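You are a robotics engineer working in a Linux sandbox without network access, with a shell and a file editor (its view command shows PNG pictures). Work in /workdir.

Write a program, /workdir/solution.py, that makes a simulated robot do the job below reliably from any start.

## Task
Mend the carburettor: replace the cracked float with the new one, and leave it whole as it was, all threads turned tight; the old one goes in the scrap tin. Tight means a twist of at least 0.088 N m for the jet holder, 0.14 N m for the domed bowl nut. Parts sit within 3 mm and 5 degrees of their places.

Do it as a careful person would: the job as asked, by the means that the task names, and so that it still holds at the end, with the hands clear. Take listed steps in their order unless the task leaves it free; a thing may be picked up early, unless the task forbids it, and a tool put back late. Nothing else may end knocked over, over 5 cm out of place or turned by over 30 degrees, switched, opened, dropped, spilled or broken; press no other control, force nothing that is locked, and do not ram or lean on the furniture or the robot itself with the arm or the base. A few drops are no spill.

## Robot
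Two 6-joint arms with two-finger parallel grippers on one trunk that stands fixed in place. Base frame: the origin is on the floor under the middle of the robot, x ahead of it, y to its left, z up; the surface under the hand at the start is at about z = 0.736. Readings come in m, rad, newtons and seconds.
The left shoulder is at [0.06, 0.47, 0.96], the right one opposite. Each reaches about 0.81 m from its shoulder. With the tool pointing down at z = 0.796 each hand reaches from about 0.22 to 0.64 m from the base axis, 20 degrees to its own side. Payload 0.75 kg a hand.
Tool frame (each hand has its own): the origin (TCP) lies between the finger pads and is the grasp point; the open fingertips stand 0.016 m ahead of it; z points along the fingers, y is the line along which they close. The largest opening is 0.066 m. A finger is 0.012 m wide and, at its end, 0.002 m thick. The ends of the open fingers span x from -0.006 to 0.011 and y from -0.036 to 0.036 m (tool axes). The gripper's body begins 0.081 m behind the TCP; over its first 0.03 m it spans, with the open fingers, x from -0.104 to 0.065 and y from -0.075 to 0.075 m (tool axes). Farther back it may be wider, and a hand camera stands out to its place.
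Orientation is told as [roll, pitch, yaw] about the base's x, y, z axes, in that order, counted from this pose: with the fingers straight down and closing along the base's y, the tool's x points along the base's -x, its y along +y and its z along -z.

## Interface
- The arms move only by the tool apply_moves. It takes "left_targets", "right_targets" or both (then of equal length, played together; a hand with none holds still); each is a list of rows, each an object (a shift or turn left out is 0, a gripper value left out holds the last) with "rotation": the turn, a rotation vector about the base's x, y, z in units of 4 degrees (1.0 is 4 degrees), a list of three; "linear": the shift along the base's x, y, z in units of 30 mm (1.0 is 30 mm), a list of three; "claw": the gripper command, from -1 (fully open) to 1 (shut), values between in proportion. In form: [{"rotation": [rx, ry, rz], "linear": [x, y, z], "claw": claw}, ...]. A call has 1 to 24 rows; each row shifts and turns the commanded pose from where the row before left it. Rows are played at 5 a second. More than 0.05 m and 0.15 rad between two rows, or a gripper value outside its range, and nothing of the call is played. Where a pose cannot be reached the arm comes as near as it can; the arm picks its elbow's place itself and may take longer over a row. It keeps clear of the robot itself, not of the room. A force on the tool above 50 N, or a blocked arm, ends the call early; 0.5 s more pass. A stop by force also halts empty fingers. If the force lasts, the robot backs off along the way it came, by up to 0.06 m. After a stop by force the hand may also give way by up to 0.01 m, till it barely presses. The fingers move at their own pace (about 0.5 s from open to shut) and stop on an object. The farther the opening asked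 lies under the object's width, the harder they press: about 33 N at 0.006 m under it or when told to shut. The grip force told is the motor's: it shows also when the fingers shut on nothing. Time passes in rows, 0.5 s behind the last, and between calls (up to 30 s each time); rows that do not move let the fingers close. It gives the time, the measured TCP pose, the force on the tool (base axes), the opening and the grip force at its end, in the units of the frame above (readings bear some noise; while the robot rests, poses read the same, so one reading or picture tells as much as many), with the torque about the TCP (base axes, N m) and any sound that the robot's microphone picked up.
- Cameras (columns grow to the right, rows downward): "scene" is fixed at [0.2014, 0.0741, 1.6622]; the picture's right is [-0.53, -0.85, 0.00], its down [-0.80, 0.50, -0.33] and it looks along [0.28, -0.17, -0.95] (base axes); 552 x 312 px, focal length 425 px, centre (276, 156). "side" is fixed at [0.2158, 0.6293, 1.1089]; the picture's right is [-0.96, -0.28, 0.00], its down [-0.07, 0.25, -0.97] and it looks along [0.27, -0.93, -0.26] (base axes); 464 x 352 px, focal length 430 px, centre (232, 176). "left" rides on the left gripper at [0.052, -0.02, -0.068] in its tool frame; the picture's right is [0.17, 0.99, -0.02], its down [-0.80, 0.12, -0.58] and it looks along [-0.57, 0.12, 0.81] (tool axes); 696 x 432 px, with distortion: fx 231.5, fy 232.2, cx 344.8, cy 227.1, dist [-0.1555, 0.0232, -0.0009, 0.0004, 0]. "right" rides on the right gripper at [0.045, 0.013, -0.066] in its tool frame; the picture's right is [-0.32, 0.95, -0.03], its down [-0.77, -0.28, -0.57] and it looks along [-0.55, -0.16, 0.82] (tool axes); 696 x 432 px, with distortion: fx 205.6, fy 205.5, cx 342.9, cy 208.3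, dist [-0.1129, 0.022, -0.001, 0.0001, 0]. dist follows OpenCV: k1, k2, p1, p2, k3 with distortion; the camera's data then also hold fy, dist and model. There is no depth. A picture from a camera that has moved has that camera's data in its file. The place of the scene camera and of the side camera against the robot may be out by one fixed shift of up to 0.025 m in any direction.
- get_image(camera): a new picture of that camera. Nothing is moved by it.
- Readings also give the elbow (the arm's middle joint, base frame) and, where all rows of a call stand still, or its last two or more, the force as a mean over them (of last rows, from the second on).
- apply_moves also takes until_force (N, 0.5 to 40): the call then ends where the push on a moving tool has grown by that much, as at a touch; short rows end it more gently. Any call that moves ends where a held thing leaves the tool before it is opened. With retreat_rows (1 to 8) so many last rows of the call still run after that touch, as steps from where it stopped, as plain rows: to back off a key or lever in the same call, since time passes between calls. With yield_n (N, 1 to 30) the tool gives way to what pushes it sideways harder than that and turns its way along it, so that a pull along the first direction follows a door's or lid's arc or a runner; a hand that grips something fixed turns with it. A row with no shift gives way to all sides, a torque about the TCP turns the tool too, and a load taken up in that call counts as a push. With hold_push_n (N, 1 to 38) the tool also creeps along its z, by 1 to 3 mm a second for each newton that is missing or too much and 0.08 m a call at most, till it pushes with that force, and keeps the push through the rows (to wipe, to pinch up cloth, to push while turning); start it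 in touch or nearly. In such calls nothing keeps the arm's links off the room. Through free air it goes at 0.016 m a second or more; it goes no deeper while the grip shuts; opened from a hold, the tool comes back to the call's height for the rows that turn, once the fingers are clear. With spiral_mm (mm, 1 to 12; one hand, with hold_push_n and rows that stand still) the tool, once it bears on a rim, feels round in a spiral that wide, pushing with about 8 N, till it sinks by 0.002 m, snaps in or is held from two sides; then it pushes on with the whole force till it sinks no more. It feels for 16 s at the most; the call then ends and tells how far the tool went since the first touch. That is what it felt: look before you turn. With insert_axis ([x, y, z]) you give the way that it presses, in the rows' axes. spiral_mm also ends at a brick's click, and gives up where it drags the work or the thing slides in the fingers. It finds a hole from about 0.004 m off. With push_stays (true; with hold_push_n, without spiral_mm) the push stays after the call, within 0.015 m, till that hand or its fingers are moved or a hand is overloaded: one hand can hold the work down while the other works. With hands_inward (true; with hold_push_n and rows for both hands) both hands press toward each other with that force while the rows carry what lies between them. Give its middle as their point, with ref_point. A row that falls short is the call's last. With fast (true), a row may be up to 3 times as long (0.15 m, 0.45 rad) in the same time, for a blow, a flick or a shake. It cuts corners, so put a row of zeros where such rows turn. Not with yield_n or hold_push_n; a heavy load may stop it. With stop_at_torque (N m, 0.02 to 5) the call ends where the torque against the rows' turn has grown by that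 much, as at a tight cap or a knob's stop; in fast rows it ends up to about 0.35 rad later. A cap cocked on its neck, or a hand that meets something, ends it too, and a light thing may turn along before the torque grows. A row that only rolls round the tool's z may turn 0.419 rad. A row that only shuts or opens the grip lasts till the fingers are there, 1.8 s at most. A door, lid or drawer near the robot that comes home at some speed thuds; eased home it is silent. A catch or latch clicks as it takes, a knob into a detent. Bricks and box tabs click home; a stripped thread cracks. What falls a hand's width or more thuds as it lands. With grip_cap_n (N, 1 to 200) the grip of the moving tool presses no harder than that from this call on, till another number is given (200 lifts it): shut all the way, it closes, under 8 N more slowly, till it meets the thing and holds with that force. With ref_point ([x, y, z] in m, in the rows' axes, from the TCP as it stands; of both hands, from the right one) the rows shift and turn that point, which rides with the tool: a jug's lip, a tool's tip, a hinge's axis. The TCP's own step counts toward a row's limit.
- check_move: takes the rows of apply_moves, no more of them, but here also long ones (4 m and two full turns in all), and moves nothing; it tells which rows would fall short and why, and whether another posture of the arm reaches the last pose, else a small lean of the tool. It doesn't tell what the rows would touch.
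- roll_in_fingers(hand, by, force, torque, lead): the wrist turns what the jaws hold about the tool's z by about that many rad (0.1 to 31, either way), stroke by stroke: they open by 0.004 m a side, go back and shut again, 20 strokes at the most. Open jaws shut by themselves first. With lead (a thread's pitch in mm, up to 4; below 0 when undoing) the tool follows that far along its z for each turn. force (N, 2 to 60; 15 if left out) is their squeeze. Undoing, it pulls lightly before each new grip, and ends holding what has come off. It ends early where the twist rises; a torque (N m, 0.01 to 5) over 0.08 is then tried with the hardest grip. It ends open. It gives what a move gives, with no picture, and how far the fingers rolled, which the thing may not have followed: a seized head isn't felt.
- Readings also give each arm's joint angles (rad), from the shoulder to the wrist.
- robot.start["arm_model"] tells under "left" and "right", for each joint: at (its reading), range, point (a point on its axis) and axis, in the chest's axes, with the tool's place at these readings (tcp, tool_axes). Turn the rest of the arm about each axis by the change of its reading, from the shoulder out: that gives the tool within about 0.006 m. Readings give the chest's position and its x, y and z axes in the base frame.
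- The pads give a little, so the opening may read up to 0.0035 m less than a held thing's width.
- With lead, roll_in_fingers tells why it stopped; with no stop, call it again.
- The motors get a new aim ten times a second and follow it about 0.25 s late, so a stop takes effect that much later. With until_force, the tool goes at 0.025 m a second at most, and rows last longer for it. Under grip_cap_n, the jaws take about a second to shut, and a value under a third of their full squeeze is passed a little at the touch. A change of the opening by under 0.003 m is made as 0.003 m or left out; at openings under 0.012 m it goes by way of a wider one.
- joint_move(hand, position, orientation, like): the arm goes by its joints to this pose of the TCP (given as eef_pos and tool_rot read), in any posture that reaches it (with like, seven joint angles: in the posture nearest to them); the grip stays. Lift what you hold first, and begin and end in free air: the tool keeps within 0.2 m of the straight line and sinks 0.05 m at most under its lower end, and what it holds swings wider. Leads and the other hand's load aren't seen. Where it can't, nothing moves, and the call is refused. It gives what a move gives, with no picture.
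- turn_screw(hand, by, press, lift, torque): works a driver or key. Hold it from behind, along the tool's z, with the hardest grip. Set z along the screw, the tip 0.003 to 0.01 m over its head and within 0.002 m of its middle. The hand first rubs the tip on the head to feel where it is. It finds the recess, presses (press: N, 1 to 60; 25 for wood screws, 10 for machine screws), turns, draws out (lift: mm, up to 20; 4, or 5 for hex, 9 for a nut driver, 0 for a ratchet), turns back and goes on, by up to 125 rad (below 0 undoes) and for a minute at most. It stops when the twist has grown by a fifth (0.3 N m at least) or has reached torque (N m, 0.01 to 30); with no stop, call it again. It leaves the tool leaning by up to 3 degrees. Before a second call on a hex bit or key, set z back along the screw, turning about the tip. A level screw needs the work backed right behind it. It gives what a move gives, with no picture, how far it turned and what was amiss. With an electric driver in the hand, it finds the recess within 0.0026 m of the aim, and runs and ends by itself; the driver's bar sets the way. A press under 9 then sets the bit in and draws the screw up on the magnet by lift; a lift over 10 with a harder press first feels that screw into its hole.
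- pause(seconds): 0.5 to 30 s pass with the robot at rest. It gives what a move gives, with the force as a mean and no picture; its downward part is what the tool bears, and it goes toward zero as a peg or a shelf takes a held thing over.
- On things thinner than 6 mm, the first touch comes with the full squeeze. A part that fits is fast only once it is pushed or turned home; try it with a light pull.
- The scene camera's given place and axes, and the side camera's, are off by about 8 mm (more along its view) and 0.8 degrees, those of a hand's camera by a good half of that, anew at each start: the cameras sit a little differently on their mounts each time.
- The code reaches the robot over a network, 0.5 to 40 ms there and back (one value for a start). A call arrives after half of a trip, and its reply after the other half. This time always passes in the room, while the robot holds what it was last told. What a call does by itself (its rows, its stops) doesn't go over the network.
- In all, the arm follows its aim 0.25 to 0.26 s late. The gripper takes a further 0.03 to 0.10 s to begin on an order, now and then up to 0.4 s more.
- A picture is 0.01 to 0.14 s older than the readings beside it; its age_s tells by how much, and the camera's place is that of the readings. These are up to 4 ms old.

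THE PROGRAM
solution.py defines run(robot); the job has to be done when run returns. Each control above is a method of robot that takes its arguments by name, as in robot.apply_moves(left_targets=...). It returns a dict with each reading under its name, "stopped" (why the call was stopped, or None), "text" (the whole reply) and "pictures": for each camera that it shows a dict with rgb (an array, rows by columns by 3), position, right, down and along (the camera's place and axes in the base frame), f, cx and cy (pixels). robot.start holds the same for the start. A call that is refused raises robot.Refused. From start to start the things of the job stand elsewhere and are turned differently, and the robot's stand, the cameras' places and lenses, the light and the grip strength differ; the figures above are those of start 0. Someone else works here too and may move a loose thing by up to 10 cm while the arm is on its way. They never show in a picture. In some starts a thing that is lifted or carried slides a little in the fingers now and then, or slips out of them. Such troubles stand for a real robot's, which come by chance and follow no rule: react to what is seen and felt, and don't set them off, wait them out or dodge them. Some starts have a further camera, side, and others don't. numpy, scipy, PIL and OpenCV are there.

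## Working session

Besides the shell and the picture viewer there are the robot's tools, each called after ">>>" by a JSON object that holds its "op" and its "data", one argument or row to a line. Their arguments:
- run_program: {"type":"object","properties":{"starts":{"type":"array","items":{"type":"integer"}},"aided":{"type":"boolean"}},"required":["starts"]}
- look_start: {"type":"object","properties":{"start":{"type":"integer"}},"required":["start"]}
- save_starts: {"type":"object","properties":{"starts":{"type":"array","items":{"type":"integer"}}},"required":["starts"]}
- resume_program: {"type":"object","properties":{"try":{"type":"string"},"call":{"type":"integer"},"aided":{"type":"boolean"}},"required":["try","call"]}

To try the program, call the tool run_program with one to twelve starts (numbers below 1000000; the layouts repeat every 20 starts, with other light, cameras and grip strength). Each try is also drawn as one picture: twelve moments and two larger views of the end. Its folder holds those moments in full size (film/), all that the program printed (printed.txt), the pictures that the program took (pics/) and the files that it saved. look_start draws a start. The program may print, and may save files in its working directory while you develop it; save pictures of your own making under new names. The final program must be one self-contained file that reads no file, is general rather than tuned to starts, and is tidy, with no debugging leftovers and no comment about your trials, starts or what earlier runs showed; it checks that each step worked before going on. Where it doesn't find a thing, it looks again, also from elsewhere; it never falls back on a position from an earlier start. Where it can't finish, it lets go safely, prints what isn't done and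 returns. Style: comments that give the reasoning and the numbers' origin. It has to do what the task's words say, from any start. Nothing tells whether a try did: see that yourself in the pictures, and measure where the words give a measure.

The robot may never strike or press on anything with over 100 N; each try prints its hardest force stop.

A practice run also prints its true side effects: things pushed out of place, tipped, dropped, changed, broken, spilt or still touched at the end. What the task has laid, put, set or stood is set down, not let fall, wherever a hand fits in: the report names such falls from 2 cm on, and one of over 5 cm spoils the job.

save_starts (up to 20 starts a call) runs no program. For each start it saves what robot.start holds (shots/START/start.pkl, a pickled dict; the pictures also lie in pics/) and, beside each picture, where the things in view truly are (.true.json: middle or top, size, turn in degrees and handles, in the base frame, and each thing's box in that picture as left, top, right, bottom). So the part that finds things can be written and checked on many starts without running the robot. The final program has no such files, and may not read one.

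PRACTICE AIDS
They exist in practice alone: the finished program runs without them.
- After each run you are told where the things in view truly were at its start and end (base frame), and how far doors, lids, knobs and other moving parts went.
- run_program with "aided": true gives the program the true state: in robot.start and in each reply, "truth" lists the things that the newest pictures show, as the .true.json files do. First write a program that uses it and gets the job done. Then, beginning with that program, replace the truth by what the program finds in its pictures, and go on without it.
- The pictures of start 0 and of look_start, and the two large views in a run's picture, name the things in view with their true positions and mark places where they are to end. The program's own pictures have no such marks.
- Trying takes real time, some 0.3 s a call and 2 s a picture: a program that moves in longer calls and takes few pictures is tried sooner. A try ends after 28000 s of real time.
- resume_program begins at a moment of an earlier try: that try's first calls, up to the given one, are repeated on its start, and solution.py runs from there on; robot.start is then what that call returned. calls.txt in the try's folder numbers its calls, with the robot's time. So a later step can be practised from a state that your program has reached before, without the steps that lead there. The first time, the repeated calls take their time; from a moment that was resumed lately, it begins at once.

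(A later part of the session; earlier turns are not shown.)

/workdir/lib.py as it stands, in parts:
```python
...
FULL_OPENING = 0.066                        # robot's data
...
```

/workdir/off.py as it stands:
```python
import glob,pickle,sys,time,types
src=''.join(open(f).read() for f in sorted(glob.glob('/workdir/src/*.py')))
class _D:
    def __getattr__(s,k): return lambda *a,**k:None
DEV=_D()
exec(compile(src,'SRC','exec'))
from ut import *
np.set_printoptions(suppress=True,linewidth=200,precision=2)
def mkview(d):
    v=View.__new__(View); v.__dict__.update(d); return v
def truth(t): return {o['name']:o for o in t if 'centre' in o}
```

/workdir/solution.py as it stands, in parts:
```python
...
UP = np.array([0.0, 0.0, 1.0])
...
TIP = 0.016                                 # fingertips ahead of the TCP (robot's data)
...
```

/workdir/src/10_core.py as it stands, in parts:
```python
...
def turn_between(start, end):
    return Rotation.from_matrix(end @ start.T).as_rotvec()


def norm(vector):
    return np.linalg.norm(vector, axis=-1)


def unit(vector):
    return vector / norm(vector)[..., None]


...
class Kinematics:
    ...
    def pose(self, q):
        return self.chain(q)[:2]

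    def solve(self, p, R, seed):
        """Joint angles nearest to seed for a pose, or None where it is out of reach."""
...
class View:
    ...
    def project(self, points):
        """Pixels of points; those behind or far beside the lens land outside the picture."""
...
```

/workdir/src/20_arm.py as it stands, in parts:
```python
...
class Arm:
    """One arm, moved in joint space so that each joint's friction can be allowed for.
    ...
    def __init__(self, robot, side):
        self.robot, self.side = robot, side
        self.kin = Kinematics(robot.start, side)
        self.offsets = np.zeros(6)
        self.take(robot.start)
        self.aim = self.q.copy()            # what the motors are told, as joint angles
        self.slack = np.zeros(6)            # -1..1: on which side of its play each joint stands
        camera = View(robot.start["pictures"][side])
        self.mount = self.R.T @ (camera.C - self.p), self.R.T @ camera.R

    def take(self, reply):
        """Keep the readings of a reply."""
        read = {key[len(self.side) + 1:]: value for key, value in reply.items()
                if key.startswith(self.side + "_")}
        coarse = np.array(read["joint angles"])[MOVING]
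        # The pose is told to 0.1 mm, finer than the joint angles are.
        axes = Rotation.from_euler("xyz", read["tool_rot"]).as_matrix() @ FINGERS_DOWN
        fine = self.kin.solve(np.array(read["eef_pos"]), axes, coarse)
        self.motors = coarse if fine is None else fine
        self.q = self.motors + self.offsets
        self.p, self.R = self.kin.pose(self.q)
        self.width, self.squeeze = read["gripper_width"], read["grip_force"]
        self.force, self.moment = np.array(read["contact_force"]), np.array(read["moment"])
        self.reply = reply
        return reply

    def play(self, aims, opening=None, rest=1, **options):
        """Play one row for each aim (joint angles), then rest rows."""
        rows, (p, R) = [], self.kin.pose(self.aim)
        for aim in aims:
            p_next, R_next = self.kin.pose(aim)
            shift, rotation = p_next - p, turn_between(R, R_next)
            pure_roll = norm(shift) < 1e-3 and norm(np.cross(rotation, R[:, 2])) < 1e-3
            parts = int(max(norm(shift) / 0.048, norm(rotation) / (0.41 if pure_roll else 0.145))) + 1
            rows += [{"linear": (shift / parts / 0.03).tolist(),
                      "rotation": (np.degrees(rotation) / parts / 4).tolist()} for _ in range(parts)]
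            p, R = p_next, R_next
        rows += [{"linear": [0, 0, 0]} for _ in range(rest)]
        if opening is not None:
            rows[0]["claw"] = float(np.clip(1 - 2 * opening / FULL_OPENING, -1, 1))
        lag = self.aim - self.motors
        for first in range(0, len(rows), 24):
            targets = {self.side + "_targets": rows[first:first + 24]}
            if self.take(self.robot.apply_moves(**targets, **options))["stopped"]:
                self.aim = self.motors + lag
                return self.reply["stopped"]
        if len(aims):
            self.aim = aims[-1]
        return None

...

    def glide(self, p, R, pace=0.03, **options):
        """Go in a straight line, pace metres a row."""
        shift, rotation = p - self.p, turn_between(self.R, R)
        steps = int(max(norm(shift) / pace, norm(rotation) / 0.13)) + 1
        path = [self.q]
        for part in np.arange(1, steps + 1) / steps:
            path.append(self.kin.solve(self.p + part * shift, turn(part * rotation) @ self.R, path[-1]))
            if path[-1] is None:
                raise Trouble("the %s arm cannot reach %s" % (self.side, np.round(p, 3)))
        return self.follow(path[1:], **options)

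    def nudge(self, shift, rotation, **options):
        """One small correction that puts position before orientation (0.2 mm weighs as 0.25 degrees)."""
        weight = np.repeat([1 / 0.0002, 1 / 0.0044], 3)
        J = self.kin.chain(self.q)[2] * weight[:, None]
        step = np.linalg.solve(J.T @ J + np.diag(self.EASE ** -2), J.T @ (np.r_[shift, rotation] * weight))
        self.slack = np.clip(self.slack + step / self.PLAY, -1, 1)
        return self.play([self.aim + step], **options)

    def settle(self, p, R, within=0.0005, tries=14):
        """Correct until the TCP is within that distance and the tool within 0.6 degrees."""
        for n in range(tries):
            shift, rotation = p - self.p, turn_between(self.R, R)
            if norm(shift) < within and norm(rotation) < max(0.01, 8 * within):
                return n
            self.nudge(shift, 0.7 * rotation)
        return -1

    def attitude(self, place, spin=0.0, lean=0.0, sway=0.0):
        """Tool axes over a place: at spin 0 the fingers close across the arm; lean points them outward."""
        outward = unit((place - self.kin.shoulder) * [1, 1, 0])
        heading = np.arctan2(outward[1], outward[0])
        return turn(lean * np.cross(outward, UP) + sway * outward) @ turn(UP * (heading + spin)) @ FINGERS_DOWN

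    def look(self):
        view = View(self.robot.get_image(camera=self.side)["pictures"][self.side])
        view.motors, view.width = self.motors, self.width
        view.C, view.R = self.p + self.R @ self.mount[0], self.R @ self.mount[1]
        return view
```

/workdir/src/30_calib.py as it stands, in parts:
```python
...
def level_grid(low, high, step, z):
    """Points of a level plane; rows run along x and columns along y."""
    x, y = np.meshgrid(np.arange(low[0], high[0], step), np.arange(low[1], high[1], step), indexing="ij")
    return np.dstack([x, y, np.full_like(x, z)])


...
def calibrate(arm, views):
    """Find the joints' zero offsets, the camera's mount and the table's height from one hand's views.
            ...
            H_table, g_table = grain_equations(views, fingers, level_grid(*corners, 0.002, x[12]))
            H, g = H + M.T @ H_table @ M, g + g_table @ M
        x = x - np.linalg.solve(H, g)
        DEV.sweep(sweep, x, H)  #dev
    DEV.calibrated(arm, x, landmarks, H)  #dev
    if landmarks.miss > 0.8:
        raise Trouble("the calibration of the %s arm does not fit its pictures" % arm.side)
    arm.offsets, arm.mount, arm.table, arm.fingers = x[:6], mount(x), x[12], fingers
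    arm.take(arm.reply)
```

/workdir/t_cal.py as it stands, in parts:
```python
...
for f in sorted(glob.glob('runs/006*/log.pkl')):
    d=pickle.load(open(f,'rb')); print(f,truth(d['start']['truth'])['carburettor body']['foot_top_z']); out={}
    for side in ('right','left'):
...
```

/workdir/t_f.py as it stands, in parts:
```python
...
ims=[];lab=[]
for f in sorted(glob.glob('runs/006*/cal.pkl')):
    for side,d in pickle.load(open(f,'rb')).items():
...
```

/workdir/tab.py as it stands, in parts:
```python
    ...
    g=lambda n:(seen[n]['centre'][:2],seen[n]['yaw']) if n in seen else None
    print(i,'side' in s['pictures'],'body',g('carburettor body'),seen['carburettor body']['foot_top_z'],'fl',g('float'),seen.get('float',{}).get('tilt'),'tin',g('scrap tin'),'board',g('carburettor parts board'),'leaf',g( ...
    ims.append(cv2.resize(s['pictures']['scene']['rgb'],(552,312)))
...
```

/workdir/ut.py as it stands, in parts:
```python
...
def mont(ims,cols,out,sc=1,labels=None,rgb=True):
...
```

View /tmp/a.png

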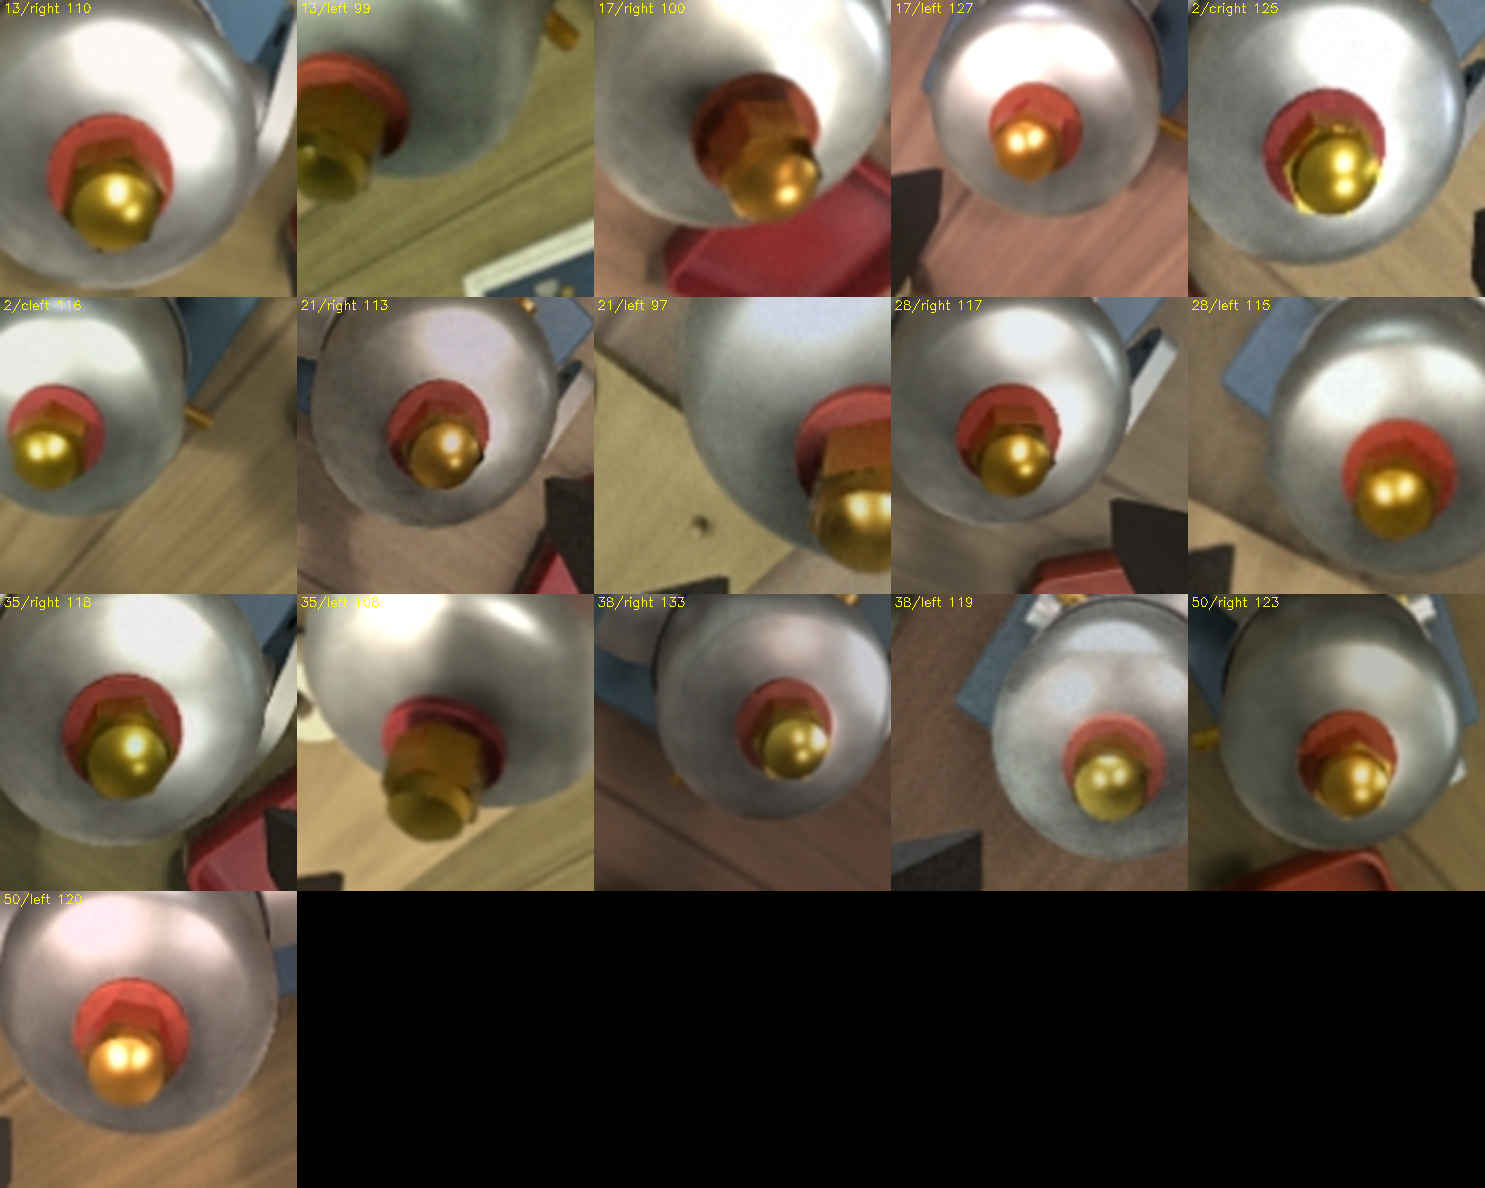

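```bash
cd /workdir && python3 - <<'EOF'
import re
s=open('src/20_arm.py').read()
a=s.index('    def play(self'); b=s.index('    def glide(self')
s=s[:a]+'''    def play(self, steps, opening=None, rest=1, **options):
        """Play one row for each step of the joints' aims, then rest rows; tells why it was stopped."""
        aim = self.motors + self.PLAY * self.slack
        rows, (p, R) = [], self.kin.pose(aim)
        for step in steps:
            aim = aim + step
            p_next, R_next = self.kin.pose(aim)
            shift, rotation = p_next - p, turn_between(R, R_next)
            pure_roll = not step[:5].any()
            parts = int(max(norm(shift) / 0.048, norm(rotation) / (0.41 if pure_roll else 0.145))) + 1
            if pure_roll:
                shift, rotation = 0 * shift, step[5] * self.kin.pose(self.motors)[1][:, 2]
            rows += [{"linear": (shift / parts / 0.03).tolist(),
                      "rotation": (np.degrees(rotation) / parts / 4).tolist()} for _ in range(parts)]
            p, R = p_next, R_next
            self.slack = np.clip(self.slack + step / self.PLAY, -1, 1)
        rows += [{"linear": [0, 0, 0]} for _ in range(rest)]
        if opening is not None:
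            rows[0]["claw"] = float(np.clip(1 - 2 * opening / FULL_OPENING, -1, 1))
        for first in range(0, len(rows), 24):
            targets = {self.side + "_targets": rows[first:first + 24]}
            if self.take(self.robot.apply_moves(**targets, **options))["stopped"]:
                break
        return self.reply["stopped"]

    def follow(self, path, **options):
        """Go through true joint angles; a joint that reverses first gets its play taken up."""
        steps, slack = [], self.slack
        for step in np.diff([self.q, *path], axis=0):
            before, slack = slack, np.clip(slack + step / (0.6 * self.PLAY), -1, 1)
            steps.append(step + self.PLAY * (slack - before))
        return self.play(steps, **options)

'''+s[b:]
s=s.replace('''        self.slack = np.clip(self.slack + step / self.PLAY, -1, 1)
        return self.play([self.aim + step], **options)''','''        return self.play([step], **options)''')
s=s.replace("self.nudge(shift, 0.7 * rotation)","self.nudge(0.5 * shift, 0.4 * rotation)")
s=s.replace("        self.aim = self.q.copy()            # what the motors are told, as joint angles\n","")
open('src/20_arm.py','w').write(s)
EOF
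cat > src/40_vision.py <<'EOF'

# ---------------------------------------------------------------- finding things

def tint(view, a, b):
    """Log ratio of two colour channels: it does not change with the light's strength."""
    return np.log((view.rgb[..., a] + np.float32(12)) / (view.rgb[..., b] + np.float32(12)))


def sample(image, pixels):
    pixels = np.asarray(pixels, np.float32)
    return cv2.remap(image, pixels, None, cv2.INTER_LINEAR, borderValue=(np.nan,) * 4)


def laid(views, images, grid):
    """The views' mean of some measure over a grid of points, and how many views see each point."""
    layers = np.array([sample(np.where(v.fingers, np.float32(np.nan), i), v.project(grid)) for v, i in zip(views, images)])
    seen = np.isfinite(layers).sum(0)
    return (np.nansum(layers, 0) / np.maximum(seen, 1)).astype(np.float32), seen


def ring_mean(image, inner, outer):
    reach = np.arange(-int(outer), int(outer) + 1)
    radius = np.hypot(reach[:, None], reach)
    kernel = ((radius >= inner) & (radius <= outer)).astype(np.float32)
    return cv2.filter2D(image, -1, kernel / kernel.sum())


def find_carburettor(views, table):
    """The washer's place: a warm spot (brass, red) amid bare steel, 0.137 m above a blue foot."""
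    step, low, high = 0.002, (0.2, -0.35), (0.62, 0.35)
    warmth = [tint(view, 0, 2) for view in views]
    blue, _ = laid(views, [np.clip(-w / 0.25, 0, 1) for w in warmth], level_grid(low, high, step, table + 0.01))
    best = (0, None)
    for z in table + np.arange(0.119, 0.156, 0.006):
        grid = level_grid(low, high, step, z)
        warm, seen = laid(views, [np.clip(w, 0.1, 1.0) for w in warmth], grid)
        spot = np.maximum(ring_mean(warm, 0, 0.009 / step) - ring_mean(warm, 0.015 / step, 0.022 / step), 0)
        score = spot * np.minimum(ring_mean(blue, 0.02 / step, 0.05 / step) / 0.1, 1) * (seen >= 3)
        if score.max() > best[0]:
            best = score.max(), grid.reshape(-1, 3)[score.argmax()]
            DEV.score(score)  #dev
    return best


def circles(rings, count=72):
    """Points of level circles given as (radius, height)."""
    angle = np.arange(count) * 2 * np.pi / count
    return np.vstack([np.c_[r * np.cos(angle), r * np.sin(angle), np.full(count, h)] for r, h in rings])


def fit_outline(views, images, centre, shape, spread, reach=0.005):
    """Shift and widen a convex shape till its outline lies where the images fall off most steeply.

    spread tells how well x, y, z and the width's factor are known beforehand.
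    Gives the centre, the width's factor and the share of the outline that lies on an edge.
    """
    angle = np.arange(48) * np.pi / 24
    normals = np.c_[np.cos(angle), np.sin(angle)]
    x = np.zeros(4)

    def placed(x, points):
        return centre + x[:3] + points * [1 + x[3], 1 + x[3], 1]

    for narrowing in (1, 0.7, 0.5, 0.35, 0.25, 0.25):
        found = []
        for view, image in zip(views, images):
            pixels = view.project(placed(x, shape))
            rim = (pixels @ normals.T).argmax(0)
            span = max(2.5, narrowing * reach * view.K[0, 0] / norm(centre - view.C))
            along = np.arange(-span - 1, span + 1.01, 0.25)
            line = sample(image, pixels[rim][:, None] + along[:, None] * normals[:, None])
            fall = line[:, :-8] - line[:, 8:]
            fall = norm(fall) if fall.ndim == 3 else fall
            fall = np.where(np.isfinite(fall).all(1, keepdims=True), fall, 0)
            peak = fall.argmax(1)
            strength = fall.max(1) * (peak > 0) * (peak < fall.shape[1] - 1)
            weight = np.clip(strength / (np.percentile(strength, 80) + 1e-6), 0, 1)
            found.append((shape[rim], pixels[rim] + along[peak + 4][:, None] * normals, weight))

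        def misses(x):
            return np.concatenate([np.sum((view.project(placed(x, points)) - edge) * normals, 1)
                                   for view, (points, edge, _) in zip(views, found)])

        strong = np.concatenate([f[2] for f in found])
        J = np.array([misses(x + d) - misses(x) for d in 1e-5 * np.eye(4)]).T / 1e-5
        for _ in range(4):
            miss = misses(x)
            weight = strong ** 2 / (1 + (miss / (0.3 * span)) ** 2) ** 2
            x = x - np.linalg.solve(J.T * weight @ J + np.diag(np.power(spread, -2.0)),
                                    J.T * weight @ miss + x / np.square(spread))
    DEV.outline(views, found, placed, x)  #dev
    return centre + x[:3], 1 + x[3], np.mean((np.abs(misses(x)) < 1) & (strong > 0.3))
EOF
cat > t_v.py <<'EOF'
import off; from off import *
ims=[];lab=[]
def show(views,found,placed,x):
    for v,(pts,edge,w) in list(zip(views,found))[-1:]:
        px=v.project(placed(x,pts)); c=px.mean(0); S=4; n=70
        im=cv2.resize(cv2.getRectSubPix(v.rgb,(n,n),tuple(map(float,c))),None,fx=S,fy=S,interpolation=cv2.INTER_CUBIC)
        for p,e,ww in zip(px,edge,w):
            cv2.circle(im,tuple(((p-c+n/2)*S).astype(int)),1,(0,255,0),-1)
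            if ww>.3: cv2.circle(im,tuple(((e-c+n/2)*S).astype(int)),1,(0,0,255),-1)
        ims.append(im)
off.DEV.outline=show
for f in sorted(glob.glob('runs/006*/cal.pkl')):
    d=pickle.load(open(f,'rb')); T=truth(pickle.load(open(f.replace('cal','log'),'rb'))['start']['truth'])
    for side in ('right','left'):
        V=[mkview(v) for v in d[side]['views']]
        for v in V: v.fingers=d[side]['fingers']
        t=time.time(); s,c=find_carburettor(V[:12],d[side]['zt']); tc=np.array(T['red fibre washer']['centre'])
        W=[v for v in V[:12]+V[14:16] if norm(v.C-c)<.3 and sample(v.fingers.astype(np.float32),v.project(c)[None,None])[0,0]==0]
        c2,k,sh=fit_outline(W,[v.rgb[...,0].astype(np.float32)-v.rgb[...,1] for v in W],c,circles([(.0105,-.0015),(.0105,.0015)]),[.005,.005,.01,.05])
        sh0=np.array([.06,-.47 if side=='right' else .47,0]); u=unit((tc-sh0)*[1,1,0])
        print(f[14:17],side,'%.2f'%s,(c-tc)*1e3,(c2-tc)*1e3,'rad %.1f'%((c2-tc)@u*1e3),'dia %.1f share %.2f'%(21*k,sh),T['red fibre washer']['size'],len(W),'zt err %.1f'%(1e3*(d[side]['zt']-T['carburettor body']['foot_top_z'])),'%.1fs'%(time.time()-t))
mont(ims,6,'/tmp/a.png')
EOF
python3 t_v.py
```

```text
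Traceback (most recent call last):
  File "/workdir/t_v.py", line 21, in <module>
    print(f[14:17],side,'%.2f'%s,(c-tc)*1e3,(c2-tc)*1e3,'rad %.1f'%((c2-tc)@u*1e3),'dia %.1f share %.2f'%(21*k,sh),T['red fibre washer']['size'],len(W),'zt err %.1f'%(1e3*(d[side]['zt']-T['carburettor body']['foot_top_z'])),'%.1fs'%(time.time()-t))
                                                                                                                                                        ~~~~~~~~~~~~~^^~~~~~~~~~~~~~~~~~~~~~~~~~~~~~~~~~~~~~~~~~~~~~~~~~~~~~~~~
TypeError: only length-1 arrays can be converted to Python scalars
```

View /tmp/a.png

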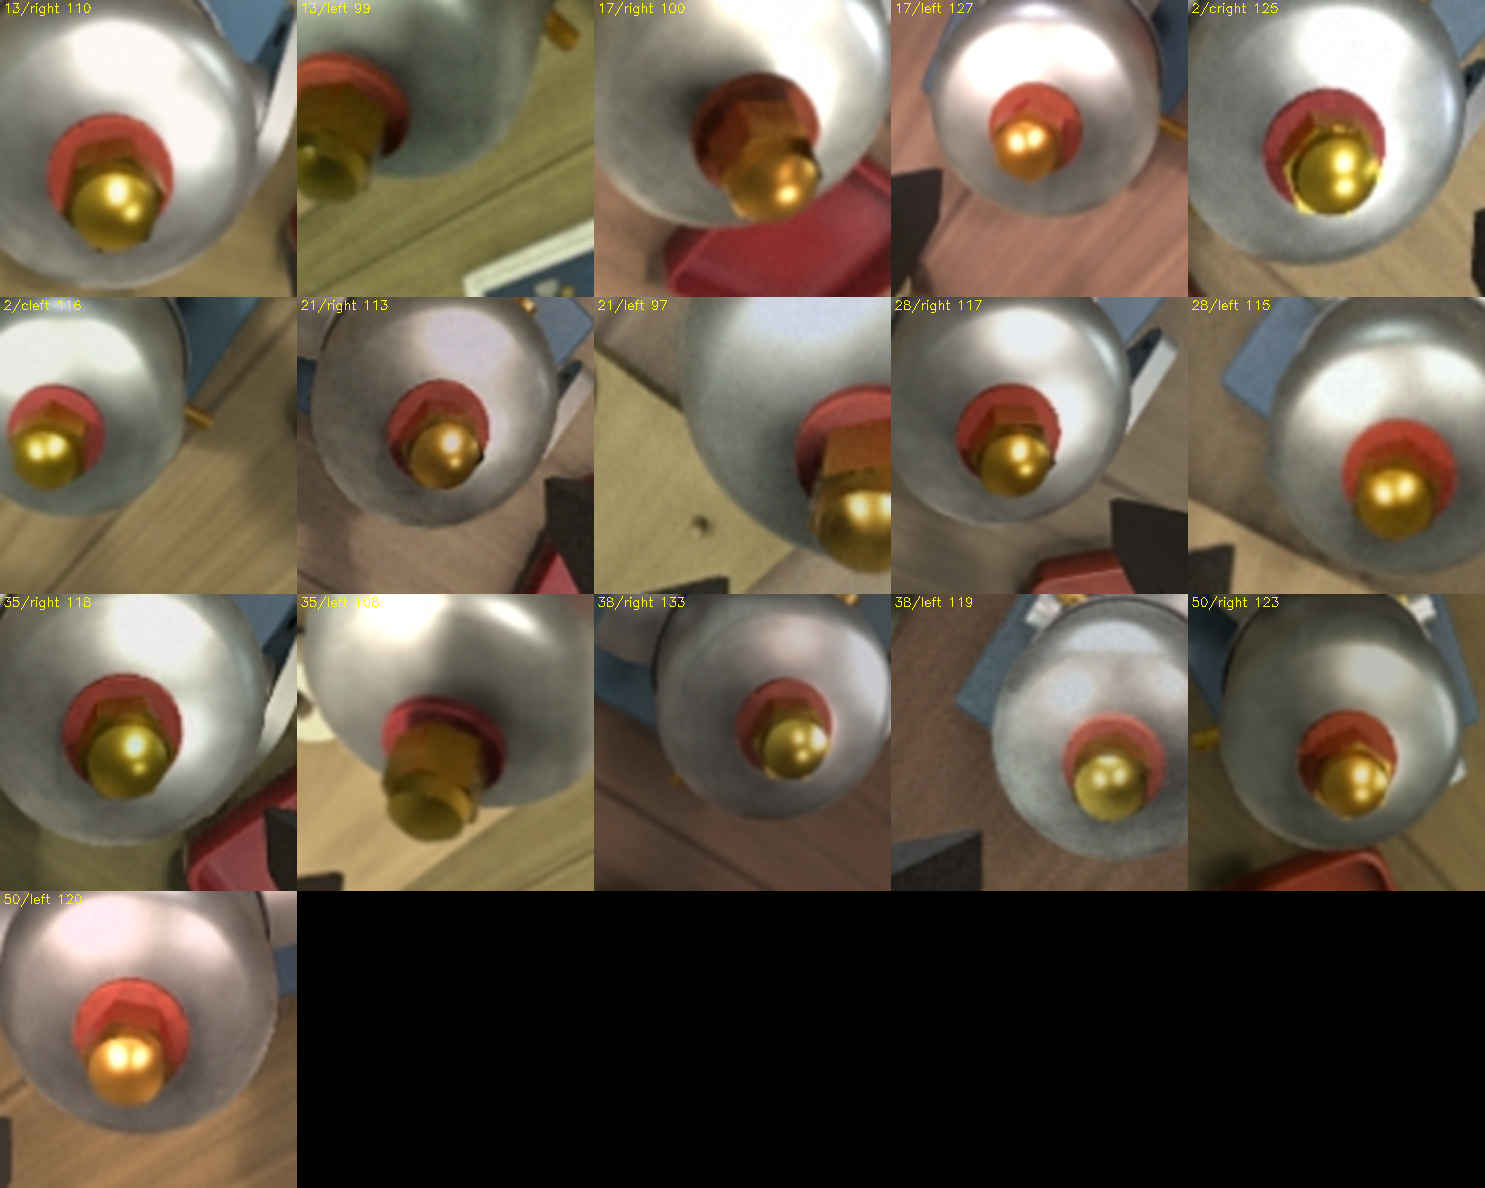

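```bash
cd /workdir && sed -i "s/\['foot_top_z'\]))/['foot_top_z'][0]))/; s/mont(ims,6,'\/tmp\/a.png')/mont(ims,8,'\/tmp\/a.png',.7)/" t_v.py && python3 t_v.py
```

```text
13/ right 0.70 [ 6.   -4.    2.63] [ 6.54 -4.05  2.71] rad 2.0 dia 20.5 share 0.67 [0.021, 0.021, 0.003] 6 zt err 6.6 0.7s
13/ left 0.64 [-14.  -10.   -3.9] [-14.59  -9.72  -2.25] rad -1.2 dia 20.4 share 0.64 [0.021, 0.021, 0.003] 5 zt err 0.1 0.6s
17/ right 0.60 [-2.   0.  -0.6] [-2.6  -0.68  1.22] rad -1.6 dia 18.9 share 0.71 [0.02, 0.02, 0.003] 4 zt err 1.4 0.7s
17/ left 0.68 [-4.    2.   -2.58] [-3.67  2.54  0.99] rad -4.2 dia 19.0 share 0.70 [0.02, 0.02, 0.003] 11 zt err -0.6 0.7s
2/c right 0.71 [ 1.   -3.    4.64] [ 1.56 -2.72  5.3 ] rad -1.5 dia 19.9 share 0.76 [0.02, 0.02, 0.003] 6 zt err 6.6 0.6s
2/c left 0.69 [-17.   -11.    -2.43] [-16.29 -10.46  -0.23] rad 0.5 dia 20.1 share 0.67 [0.02, 0.02, 0.003] 8 zt err -0.4 0.6s
21/ right 0.62 [-1.  -3.   0.3] [-0.97 -2.75  0.19] rad -2.7 dia 20.5 share 0.76 [0.021, 0.021, 0.003] 7 zt err 1.3 0.6s
21/ left 0.68 [13.   13.    3.63] [12.79 12.83  4.2 ] rad -2.9 dia 20.5 share 0.70 [0.021, 0.021, 0.003] 5 zt err 4.6 0.6s
28/ right 0.73 [ 3.   -7.   -0.59] [ 2.28 -6.83  1.72] rad -4.5 dia 19.9 share 0.76 [0.02, 0.02, 0.003] 7 zt err 2.4 0.6s
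28/ left 0.69 [13.    1.   -2.97] [11.77  3.56 -0.57] rad 3.7 dia 20.1 share 0.70 [0.02, 0.02, 0.003] 6 zt err 0.0 0.6s
35/ right 0.75 [ 1. -5.  1.] [ 0.86 -5.17  2.15] rad -3.1 dia 19.5 share 0.61 [0.02, 0.02, 0.003] 11 zt err 1.0 0.6s
35/ left 0.54 [-1.    3.    5.29] [-1.2   4.02  5.37] rad -4.1 dia 19.1 share 0.67 [0.02, 0.02, 0.003] 4 zt err 5.3 0.6s
38/ right 0.62 [-8.    2.    4.96] [-9.18  2.24  7.12] rad -2.6 dia 19.4 share 0.65 [0.02, 0.02, 0.003] 7 zt err 8.0 0.6s
38/ left 0.65 [12.    8.    5.23] [12.94  7.16  2.99] rad 0.2 dia 19.4 share 0.73 [0.02, 0.02, 0.003] 8 zt err 2.2 0.5s
50/ right 0.68 [2.   4.   3.63] [1.74 3.59 2.71] rad 4.0 dia 19.7 share 0.80 [0.02, 0.02, 0.003] 9 zt err 3.6 0.6s
50/ left 0.65 [-4.    0.    3.72] [-3.25 -0.44  2.93] rad -1.1 dia 19.7 share 0.73 [0.02, 0.02, 0.003] 5 zt err 3.7 0.6s
```

```bash
cd /workdir && cat > dev_head.py <<'EOF'
import pickle as _pk, traceback as _tb, time as _time, base64 as _b64, zlib as _zl
class _Dev:
    def __init__(s): s.calls=[]; s.views=[]; s.notes=[]; s.data={}; s.tag=''
    def __getattr__(s,k): return lambda *a,**k:None
    def note(s,*a):
        import numpy as np
        with np.printoptions(suppress=True,precision=2,linewidth=200):
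            s.notes.append('%4d '%len(s.calls)+' '.join(('%.4g'%x if isinstance(x,float) else str(x)) for x in a))
    def view(s,v,arm): v.call=len(s.calls); v.tag=s.tag; v.side=arm.side; v.p=arm.p; v.Rt=arm.R; s.views.append(v)
    def mark(s,t): s.tag=t; s.note('==',t)
    def keep(s,k,v): s.data[k]=v
    def took(s,arm):
        if s.calls: s.calls[-1].update(side=arm.side,p=arm.p,R=arm.R,q=arm.q,w=arm.width,g=arm.squeeze,f=arm.force,m=arm.moment)
    def dump(s):
        import cv2
        V=[{**{k:x for k,x in v.__dict__.items() if k not in('rgb','fingers')},'png':cv2.imencode('.png',v.rgb)[1]} for v in s.views]
        _pk.dump(dict(calls=s.calls,views=V,data=s.data),open('log.pkl','wb')); open('notes.txt','w').write('\n'.join(s.notes)+'\n')
DEV=_Dev()
class _Robot:
    def __init__(s,r): s._r=r; s.start=r.start; s.Refused=r.Refused; DEV.keep('start',dict(r.start))
    def __getattr__(s,k):
        def f(**a):
            r=getattr(s._r,k)(**a)
            DEV.calls.append(dict(name=k,tag=DEV.tag,args=a,reply={x:y for x,y in r.items() if x!='pictures'}))
            return r
        return f
EOF
cat > dev_tail.py <<'EOF'

_run=run
def run(robot):
    try: _run(_Robot(robot))
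    except Exception: DEV.note(_tb.format_exc()); print(_tb.format_exc()[-400:])
    finally: DEV.dump()
EOF
cat > build.py <<'EOF'
import sys,glob,re
mode=sys.argv[1]
files=sorted(glob.glob('/workdir/src/*.py'))
s=''.join(open(f).read()+'\n' for f in files)
if mode=='final':
    s=''.join(l for l in s.splitlines(True) if not l.rstrip().endswith('#dev'))
    s=re.sub(r'\n{4,}','\n\n\n',s).rstrip()+'\n'; assert 'DEV' not in s
else:
    for f in sys.argv[2:]: s+='\n'+open(f).read()
    s=open('/workdir/dev_head.py').read()+s+open('/workdir/dev_tail.py').read()
compile(s,'s','exec'); open('/workdir/solution.py','w').write(s); print(len(s.splitlines()),'lines')
EOF
python3 - <<'EOF'
s=open('/workdir/src/20_arm.py').read()
s=s.replace("        view.motors, view.width = self.motors, self.width\n","        view.motors, view.width, view.fingers = self.motors, self.width, self.fingers\n")
s=s.replace("        return view\n","        DEV.view(view, self)  #dev\n        return view\n")
s=s.replace("        self.reply = reply\n","        self.reply = reply\n        DEV.took(self)  #dev\n")
s=s.replace("        self.offsets = np.zeros(6)\n","        self.offsets, self.fingers, self.table = np.zeros(6), None, None\n")
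open('/workdir/src/20_arm.py','w').write(s)
s=open('/workdir/src/30_calib.py').read()
s=s.replace("    arm.take(arm.reply)\n","    arm.take(arm.reply)\n    for view in views:\n        view.fingers = fingers\n")
open('/workdir/src/30_calib.py','w').write(s)
EOF
cat >> off.py <<'EOF'
def load(run):
    d=pickle.load(open(glob.glob('/workdir/runs/%s*/log.pkl'%run)[0] if '/' not in run else run,'rb'))
    V=[mkview(v) for v in d['views']]
    for v in V: v.rgb=cv2.imdecode(v.png,1); v.fingers=np.zeros(v.rgb.shape[:2],bool)
    d['views']=V; return d
def crop(v,p,n=120,S=3):
    c=v.project(p); return cv2.resize(cv2.getRectSubPix(v.rgb,(n,n),tuple(map(float,np.clip(c,0,[695,431])))),None,fx=S,fy=S,interpolation=cv2.INTER_CUBIC)
EOF
cat > x_common.py <<'EOF'
SURVEY=[(.36,-.42,.96,.3,0,0),(.42,-.34,.98,.5,.25,0),(.28,-.30,.95,0,0,.2),(.36,-.25,.95,-.9,0,0),(.42,-.20,.96,.2,0,-.2),(.34,-.18,.95,1.4,0,0),(.34,-.16,.96,2.4,0,0),(.30,-.14,1.0,.8,-.2,0),(.40,-.08,.97,0,.3,0),(.28,-.04,.96,-.6,0,0),(.33,0,.97,.5,.3,.15),(.30,.06,.98,-.1,.45,-.15)]
def survey(a):
    m=1 if a.side=='right' else -1; V=[]
    for x,y,z,yaw,lean,sway in SURVEY:
        p=np.array([x,y*m,z]); h=np.arctan2(*(p-a.kin.shoulder)[1::-1])
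        a.glide(p,a.attitude(p,yaw*m-h,lean,sway*m),rest=4); V.append(a.look())
    calibrate(a,V); return V
def park(a):
    p=np.array([.30,.5 if a.side=='left' else -.5,1.0]); a.glide(p,a.attitude(p))
def st(a,c,*x):
    DEV.note(*x,'d',(a.p+TIP*a.R[:,2]-c)*1e3,'tilt',np.degrees(a.R[:2,2]),'roll %.2f w %.1f g %.0f'%(a.q[5],a.width*1e3,a.squeeze),'F',a.force,'M',a.moment,a.reply['stopped'] or '')
def redness(v): return v.rgb[...,0].astype(np.float32)-v.rgb[...,1]
def locate(robot):
    a,b=Arm(robot,'right'),Arm(robot,'left'); park(b); V=survey(a)
    s,c=find_carburettor(V,a.table); W=[]
    for spin in (2.2,.7,-.8,-2.3):
        p=c+UP*.055; R=a.attitude(p,spin); a.glide(p,R); a.settle(p,R,.002); a.play([],rest=3); W.append(a.look())
    c,k,sh=fit_outline(W,[redness(v) for v in W],c,circles([(.0105,-.0015),(.0105,.0015)]),[.005,.005,.01,.05])
    DEV.note(c*1e3,k,sh,a.table)
    DEV.keep('state',dict(c=c,offsets=a.offsets,mount=a.mount,table=a.table))
    return a,c
def resume(robot):
    S=_pk.loads(_b64.b64decode(STATE)); r=robot.start; robot.start={**S['start'],**r,'pictures':S['start']['pictures']}
    a=Arm(robot,'right'); a.offsets,a.mount,a.table=S['offsets'],S['mount'],S['table']; a.take(robot.pause(seconds=.5))
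    return a,S['c']
EOF
cat > x1.py <<'EOF'
def run(robot):
    a,c=locate(robot)
    R=a.attitude(c); p=c+UP*.055; a.glide(p,R,opening=.04,rest=4); a.look(); a.play([],opening=.02,rest=4); a.look(); a.play([],opening=0,rest=4); a.look(); st(a,c,'shut')
    a.play([],opening=.03,rest=3)
    p=c+UP*(.018+TIP); a.glide(p,R); st(a,c,'above',a.settle(p,R)); a.look()
    p=c+UP*(.004+TIP); a.glide(p,R,pace=.004); st(a,c,'glided'); st(a,c,'settled',a.settle(p,R)); a.look()
    a.play([],opening=0,rest=3,grip_cap_n=15); st(a,c,'gripped'); a.look()
    for i in range(12):
        a.take(robot.roll_in_fingers(hand='right',by=-3.14,force=30,lead=-1.0)); st(a,c,'roll'); DEV.note(a.reply['text'][:400] if i else a.reply['text']); a.look()
        if a.squeeze>5: break
    a.glide(a.p+UP*.03,a.R,pace=.005); st(a,c,'lifted'); a.look()
EOF
python3 build.py dev x_common.py x1.py
```

```text
591 lines
```

>>> {"op": "run_program", "data": {
  "starts": [35],
  "aided": true
}}

```text
start 35: the program ran to its end; ended at 378 s after 108 calls; force stops 0; side effects: the hand isn't clear of carb nut; picture: runs/009_start35/film.png
truly, at the start (base frame, m): carburettor body middle [0.371, -0.155, 0.813], turned -82.0 degrees; float middle [0.346, -0.294, 0.759], turned 3.0 degrees; float bowl middle [0.371, -0.155, 0.849], turned -82.0 degrees; red fibre washer middle [0.371, -0.155, 0.874], turned -82.0 degrees; domed bowl nut middle [0.371, -0.155, 0.883], turned -82.0 degrees; scrap tin top [0.4, -0.022, 0.747], turned -106.0 degrees; scrap tin middle [0.4, -0.022, 0.755], turned -106.0 degrees; carburettor parts board middle [0.371, -0.391, 0.751], turned -94.0 degrees
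truly, at the end (base frame, m): carburettor body middle [0.366, -0.154, 0.813], turned -77.0 degrees; float middle [0.346, -0.294, 0.759], turned 3.0 degrees; float bowl middle [0.366, -0.154, 0.849], turned -77.0 degrees; red fibre washer middle [0.366, -0.154, 0.874], turned -77.0 degrees; domed bowl nut middle [0.366, -0.154, 0.888], turned -116.0 degrees; scrap tin top [0.4, -0.022, 0.747], turned -106.0 degrees; scrap tin middle [0.4, -0.022, 0.755], turned -106.0 degrees; carburettor parts board middle [0.371, -0.391, 0.751], turned -94.0 degrees; carburettor leaflet middle [0.708, -0.121, 0.876], turned -95.0 degrees
```

```bash
cd /workdir && cut -c1-330 runs/009*/notes.txt | grep -v '^left\|^clock' | head -90
```

```text
  50 [ 373.57 -160.68  876.88] 0.9766 0.5469 0.7445
  56 shut d [-1.85 -0.33 39.04] tilt [-1.57 -0.06] roll -0.01 w 0.0 g 26 F [-2.4 -2.8 -2.1] M [ 0.06 -0.02 -0.03] 
  72 above -1 d [-0.27  1.27 18.6 ] tilt [-0.13 -0.28] roll 0.01 w 30.0 g 0 F [3.8 4.4 0.1] M [-0.06  0.11 -0.01] 
  74 glided d [-0.06 -1.33  6.67] tilt [0.37 0.58] roll -0.00 w 30.0 g 0 F [1.6 1.6 1.4] M [-0.11  0.06  0.01] 
  79 settled 5 d [-0.16 -0.37  4.07] tilt [-0.05  0.18] roll -0.01 w 30.0 g 0 F [-3.3 -3.1  0.5] M [ 0.08 -0.12  0.01] 
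  81 gripped d [-0.09 -0.01  3.9 ] tilt [ 0.07 -0.03] roll -0.00 w 14.7 g 13 F [-0.5 -3.2 -0.1] M [-0.08  0.1   0.03] 
  83 roll d [-1.04 -0.29  4.31] tilt [-0.19 -0.28] roll 0.02 w 23.4 g 0 F [-1.3 -0.6 -0.5] M [-0.06  0.02  0.  ] 
  83 clock: 132.3
right_eef_pos: [0.3687, -0.1555, 0.8993]
right_tool_rot: [0.038, 0.0, 0.733]
right_contact_force: [-1.3, -0.6, -0.5]
right_mean force: [0.08, 0.07, 0.26]
right_moment: [-0.06, 0.02, 0.0]
right_gripper_width: 0.0234
right_grip_force: 0.2
right_joint angles: [0.778, 0.374, 0.0, 1.604, 0.04, 1.162, 0.026]
right_elbow: [0.1781, -0.3541, 1.218]
chest position: [-0.0001, -0.0002, 0.96]
chest axes: [[1.0, 0.0, 0.0], [0.0, 1.0, 0.0], [0.0, 0.0, 1.0]]
fingers rolled: -3.142
strokes: 3
  85 roll d [-0.42  0.38  5.41] tilt [-0.19 -0.37] roll 0.04 w 21.3 g 0 F [ 1.8  1.8 -0.6] M [-0.09  0.    0.03] 
  85 clock: 153.6
right_eef_pos: [0.3693, -0.1548, 0.9004]
right_to
  87 roll d [-0.47  0.18  5.89] tilt [-0.37 -0.29] roll 0.05 w 21.3 g 0 F [1.5 0.8 0.2] M [-0.11  0.01  0.01] 
  87 clock: 176.3
right_eef_pos: [0.3693, -0.155, 0.9009]
right_tool_r
  89 roll d [ 0.06 -0.13  6.5 ] tilt [-0.27 -0.35] roll 0.07 w 21.3 g 0 F [-2.3 -3.1 -0.3] M [ 0.1  -0.04 -0.01] 
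  89 clock: 198.7
right_eef_pos: [0.3698, -0.1553, 0.9015]
right_
  91 roll d [-0.35  0.33  4.79] tilt [-0.22 -0.15] roll 0.09 w 21.3 g 0 F [-0.2  0.6 -0.7] M [-0.05 -0.03  0.02] 
  91 clock: 221.3
right_eef_pos: [0.3694, -0.1549, 0.8998]
right_to
  93 roll d [-0.14  0.54  5.29] tilt [-0.19 -0.13] roll 0.11 w 21.3 g 0 F [ 0.3 -0.2  0. ] M [-0.04  0.01 -0.02] 
  93 clock: 243.6
right_eef_pos: [0.3696, -0.1547, 0.9003]
right_t
  95 roll d [-0.95 -0.12  3.19] tilt [-0.1  -0.05] roll 0.14 w 21.3 g 0 F [-0.4 -0.3  0.4] M [-0.08  0.02  0.02] 
  95 clock: 265.9
right_eef_pos: [0.3688, -0.1554, 0.8982]
right_tool
  97 roll d [-1.38 -0.39  3.7 ] tilt [-0.28 -0.25] roll 0.14 w 21.3 g 0 F [1.  1.7 0.5] M [-0.07  0.01  0.  ] 
  97 clock: 289.2
right_eef_pos: [0.3684, -0.1556, 0.8987]
right_tool
  99 roll d [-1.35 -0.75  4.49] tilt [-0.56 -0.37] roll 0.16 w 21.3 g 0 F [0.3 0.  0.2] M [-0.09 -0.01 -0.01] 
  99 clock: 310.6
right_eef_pos: [0.3685, -0.1559, 0.8995]
right_too
 101 roll d [-3.37 -0.54  4.5 ] tilt [-0.81 -0.66] roll 0.18 w 21.3 g 0 F [-1.  -1.  -0.7] M [ 0.1  -0.06 -0.01] 
 101 clock: 332.3
right_eef_pos: [0.3665, -0.1556, 0.8995]
right_tool_r
 103 roll d [-5.22  0.86  4.28] tilt [-1.04 -0.66] roll 0.19 w 21.3 g 0 F [2.7 2.7 1.1] M [-0.13  0.07  0.  ] 
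 103 clock: 353.7
right_eef_pos: [0.3647, -0.1542, 0.8993]
right_too
 105 roll d [-5.49  1.16  3.99] tilt [-0.95 -0.71] roll 0.22 w 21.3 g 0 F [0.8 1.5 0.4] M [-0.1   0.09  0.07] 
 105 clock: 376.2
right_eef_pos: [0.3644, -0.1539, 0.899]
right_tool_
 107 lifted d [-5.3   0.59 33.88] tilt [-0.93 -0.71] roll 0.22 w 21.3 g 0 F [ 0.3  0.2 -2.9] M [ 0.04 -0.11  0.01] 
```

View /workdir/runs/009_start35/film.png

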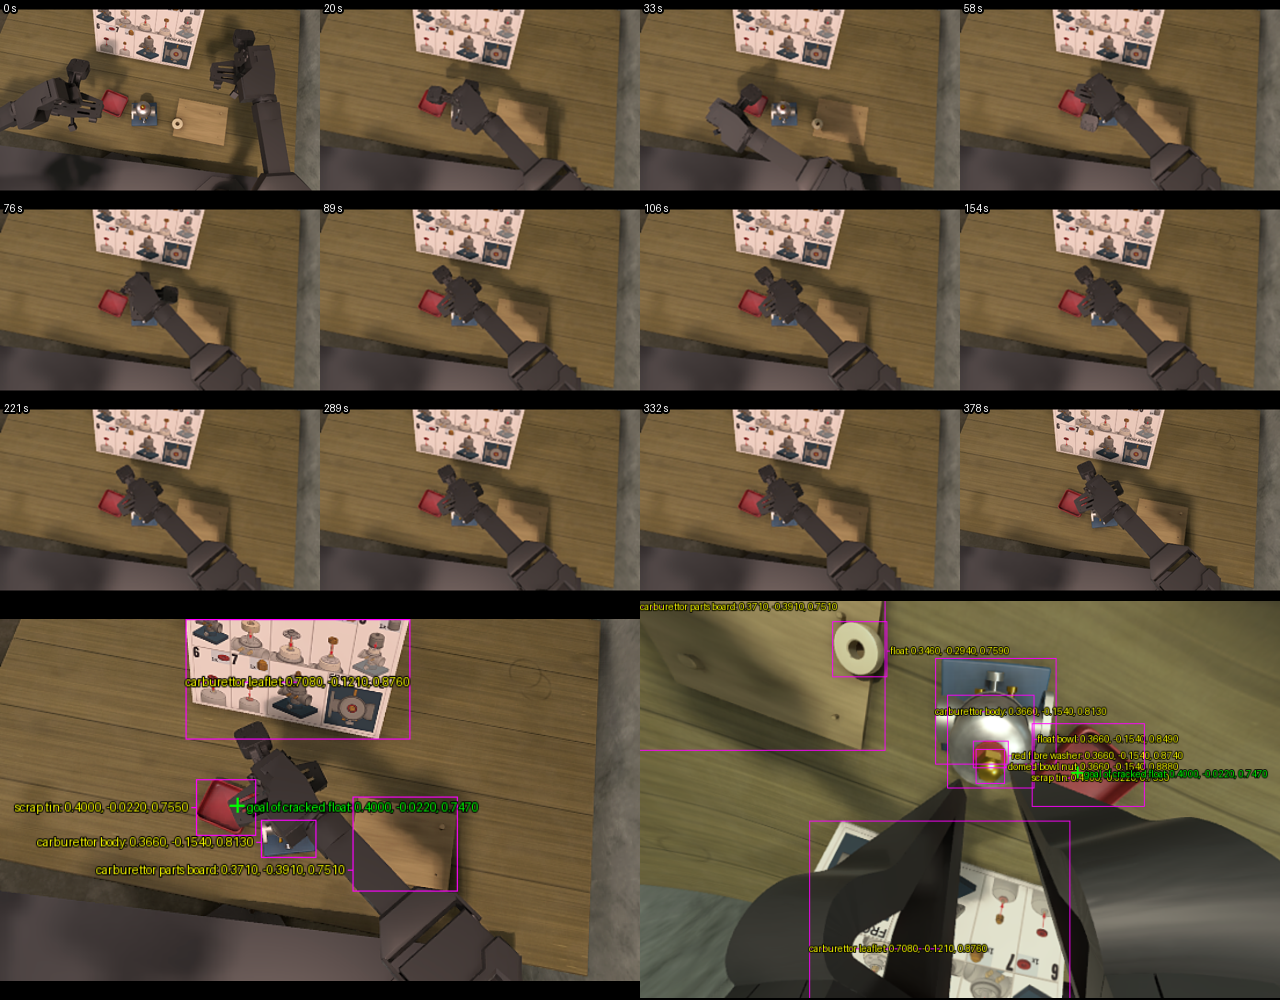

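```bash
cd /workdir && cat > t_v.py <<'EOF'
from off import *
d=load('009'); c=d['data']['state']['c']
for i,k in enumerate(d['calls']):
    if i>78 and k['name']=='get_image':
        T=truth(k['reply'].get('truth',[]))
        print(i,[(n[-6:],T[n]['centre'],T[n]['yaw']) for n in ('domed bowl nut','carburettor body') if n in T])
print(d['calls'][-4]['reply']['text'][-200:])
V=d['views'][12:]
mont([crop(v,c+UP*.008,110,2.3) for v in V],6,'/tmp/a.png',labels=[v.call for v in V])
EOF
python3 t_v.py
```

```text
79 [('wl nut', [0.371, -0.155, 0.883], -82.0), ('r body', [0.371, -0.155, 0.813], -82.0)]
81 [('wl nut', [0.371, -0.155, 0.883], -82.0), ('r body', [0.371, -0.155, 0.813], -82.0)]
83 [('wl nut', [0.371, -0.155, 0.883], 74.0), ('r body', [0.371, -0.155, 0.813], -82.0)]
85 [('wl nut', [0.371, -0.155, 0.884], -107.0), ('r body', [0.371, -0.155, 0.813], -82.0)]
87 [('wl nut', [0.371, -0.155, 0.884], 72.0), ('r body', [0.371, -0.155, 0.813], -82.0)]
89 [('wl nut', [0.371, -0.155, 0.885], -109.0), ('r body', [0.371, -0.155, 0.813], -82.0)]
91 [('wl nut', [0.371, -0.155, 0.885], 70.0), ('r body', [0.371, -0.155, 0.813], -82.0)]
93 [('wl nut', [0.371, -0.155, 0.886], -111.0), ('r body', [0.371, -0.155, 0.813], -82.0)]
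95 [('wl nut', [0.371, -0.155, 0.886], 68.0), ('r body', [0.371, -0.155, 0.813], -82.0)]
97 [('wl nut', [0.371, -0.155, 0.887], -113.0), ('r body', [0.371, -0.155, 0.813], -82.0)]
99 [('wl nut', [0.371, -0.155, 0.887], 66.0), ('r body', [0.371, -0.155, 0.813], -82.0)]
101 [('wl nut', [0.369, -0.155, 0.888], -115.0), ('r body', [0.369, -0.155, 0.813], -80.0)]
103 [('wl nut', [0.366, -0.154, 0.888], 64.0), ('r body', [0.366, -0.154, 0.813], -77.0)]
105 [('wl nut', [0.366, -0.154, 0.888], -116.0), ('r body', [0.366, -0.154, 0.813], -77.0)]
107 [('wl nut', [0.366, -0.154, 0.888], -116.0), ('r body', [0.366, -0.154, 0.813], -77.0)]
.6, 0.047, 1.178, 0.229]
right_elbow: [0.177, -0.353, 1.2171]
chest position: [-0.0001, -0.0002, 0.96]
chest axes: [[1.0, 0.0, 0.0], [0.0, 1.0, 0.0], [0.0, 0.0, 1.0]]
fingers rolled: -3.142
strokes: 3
```

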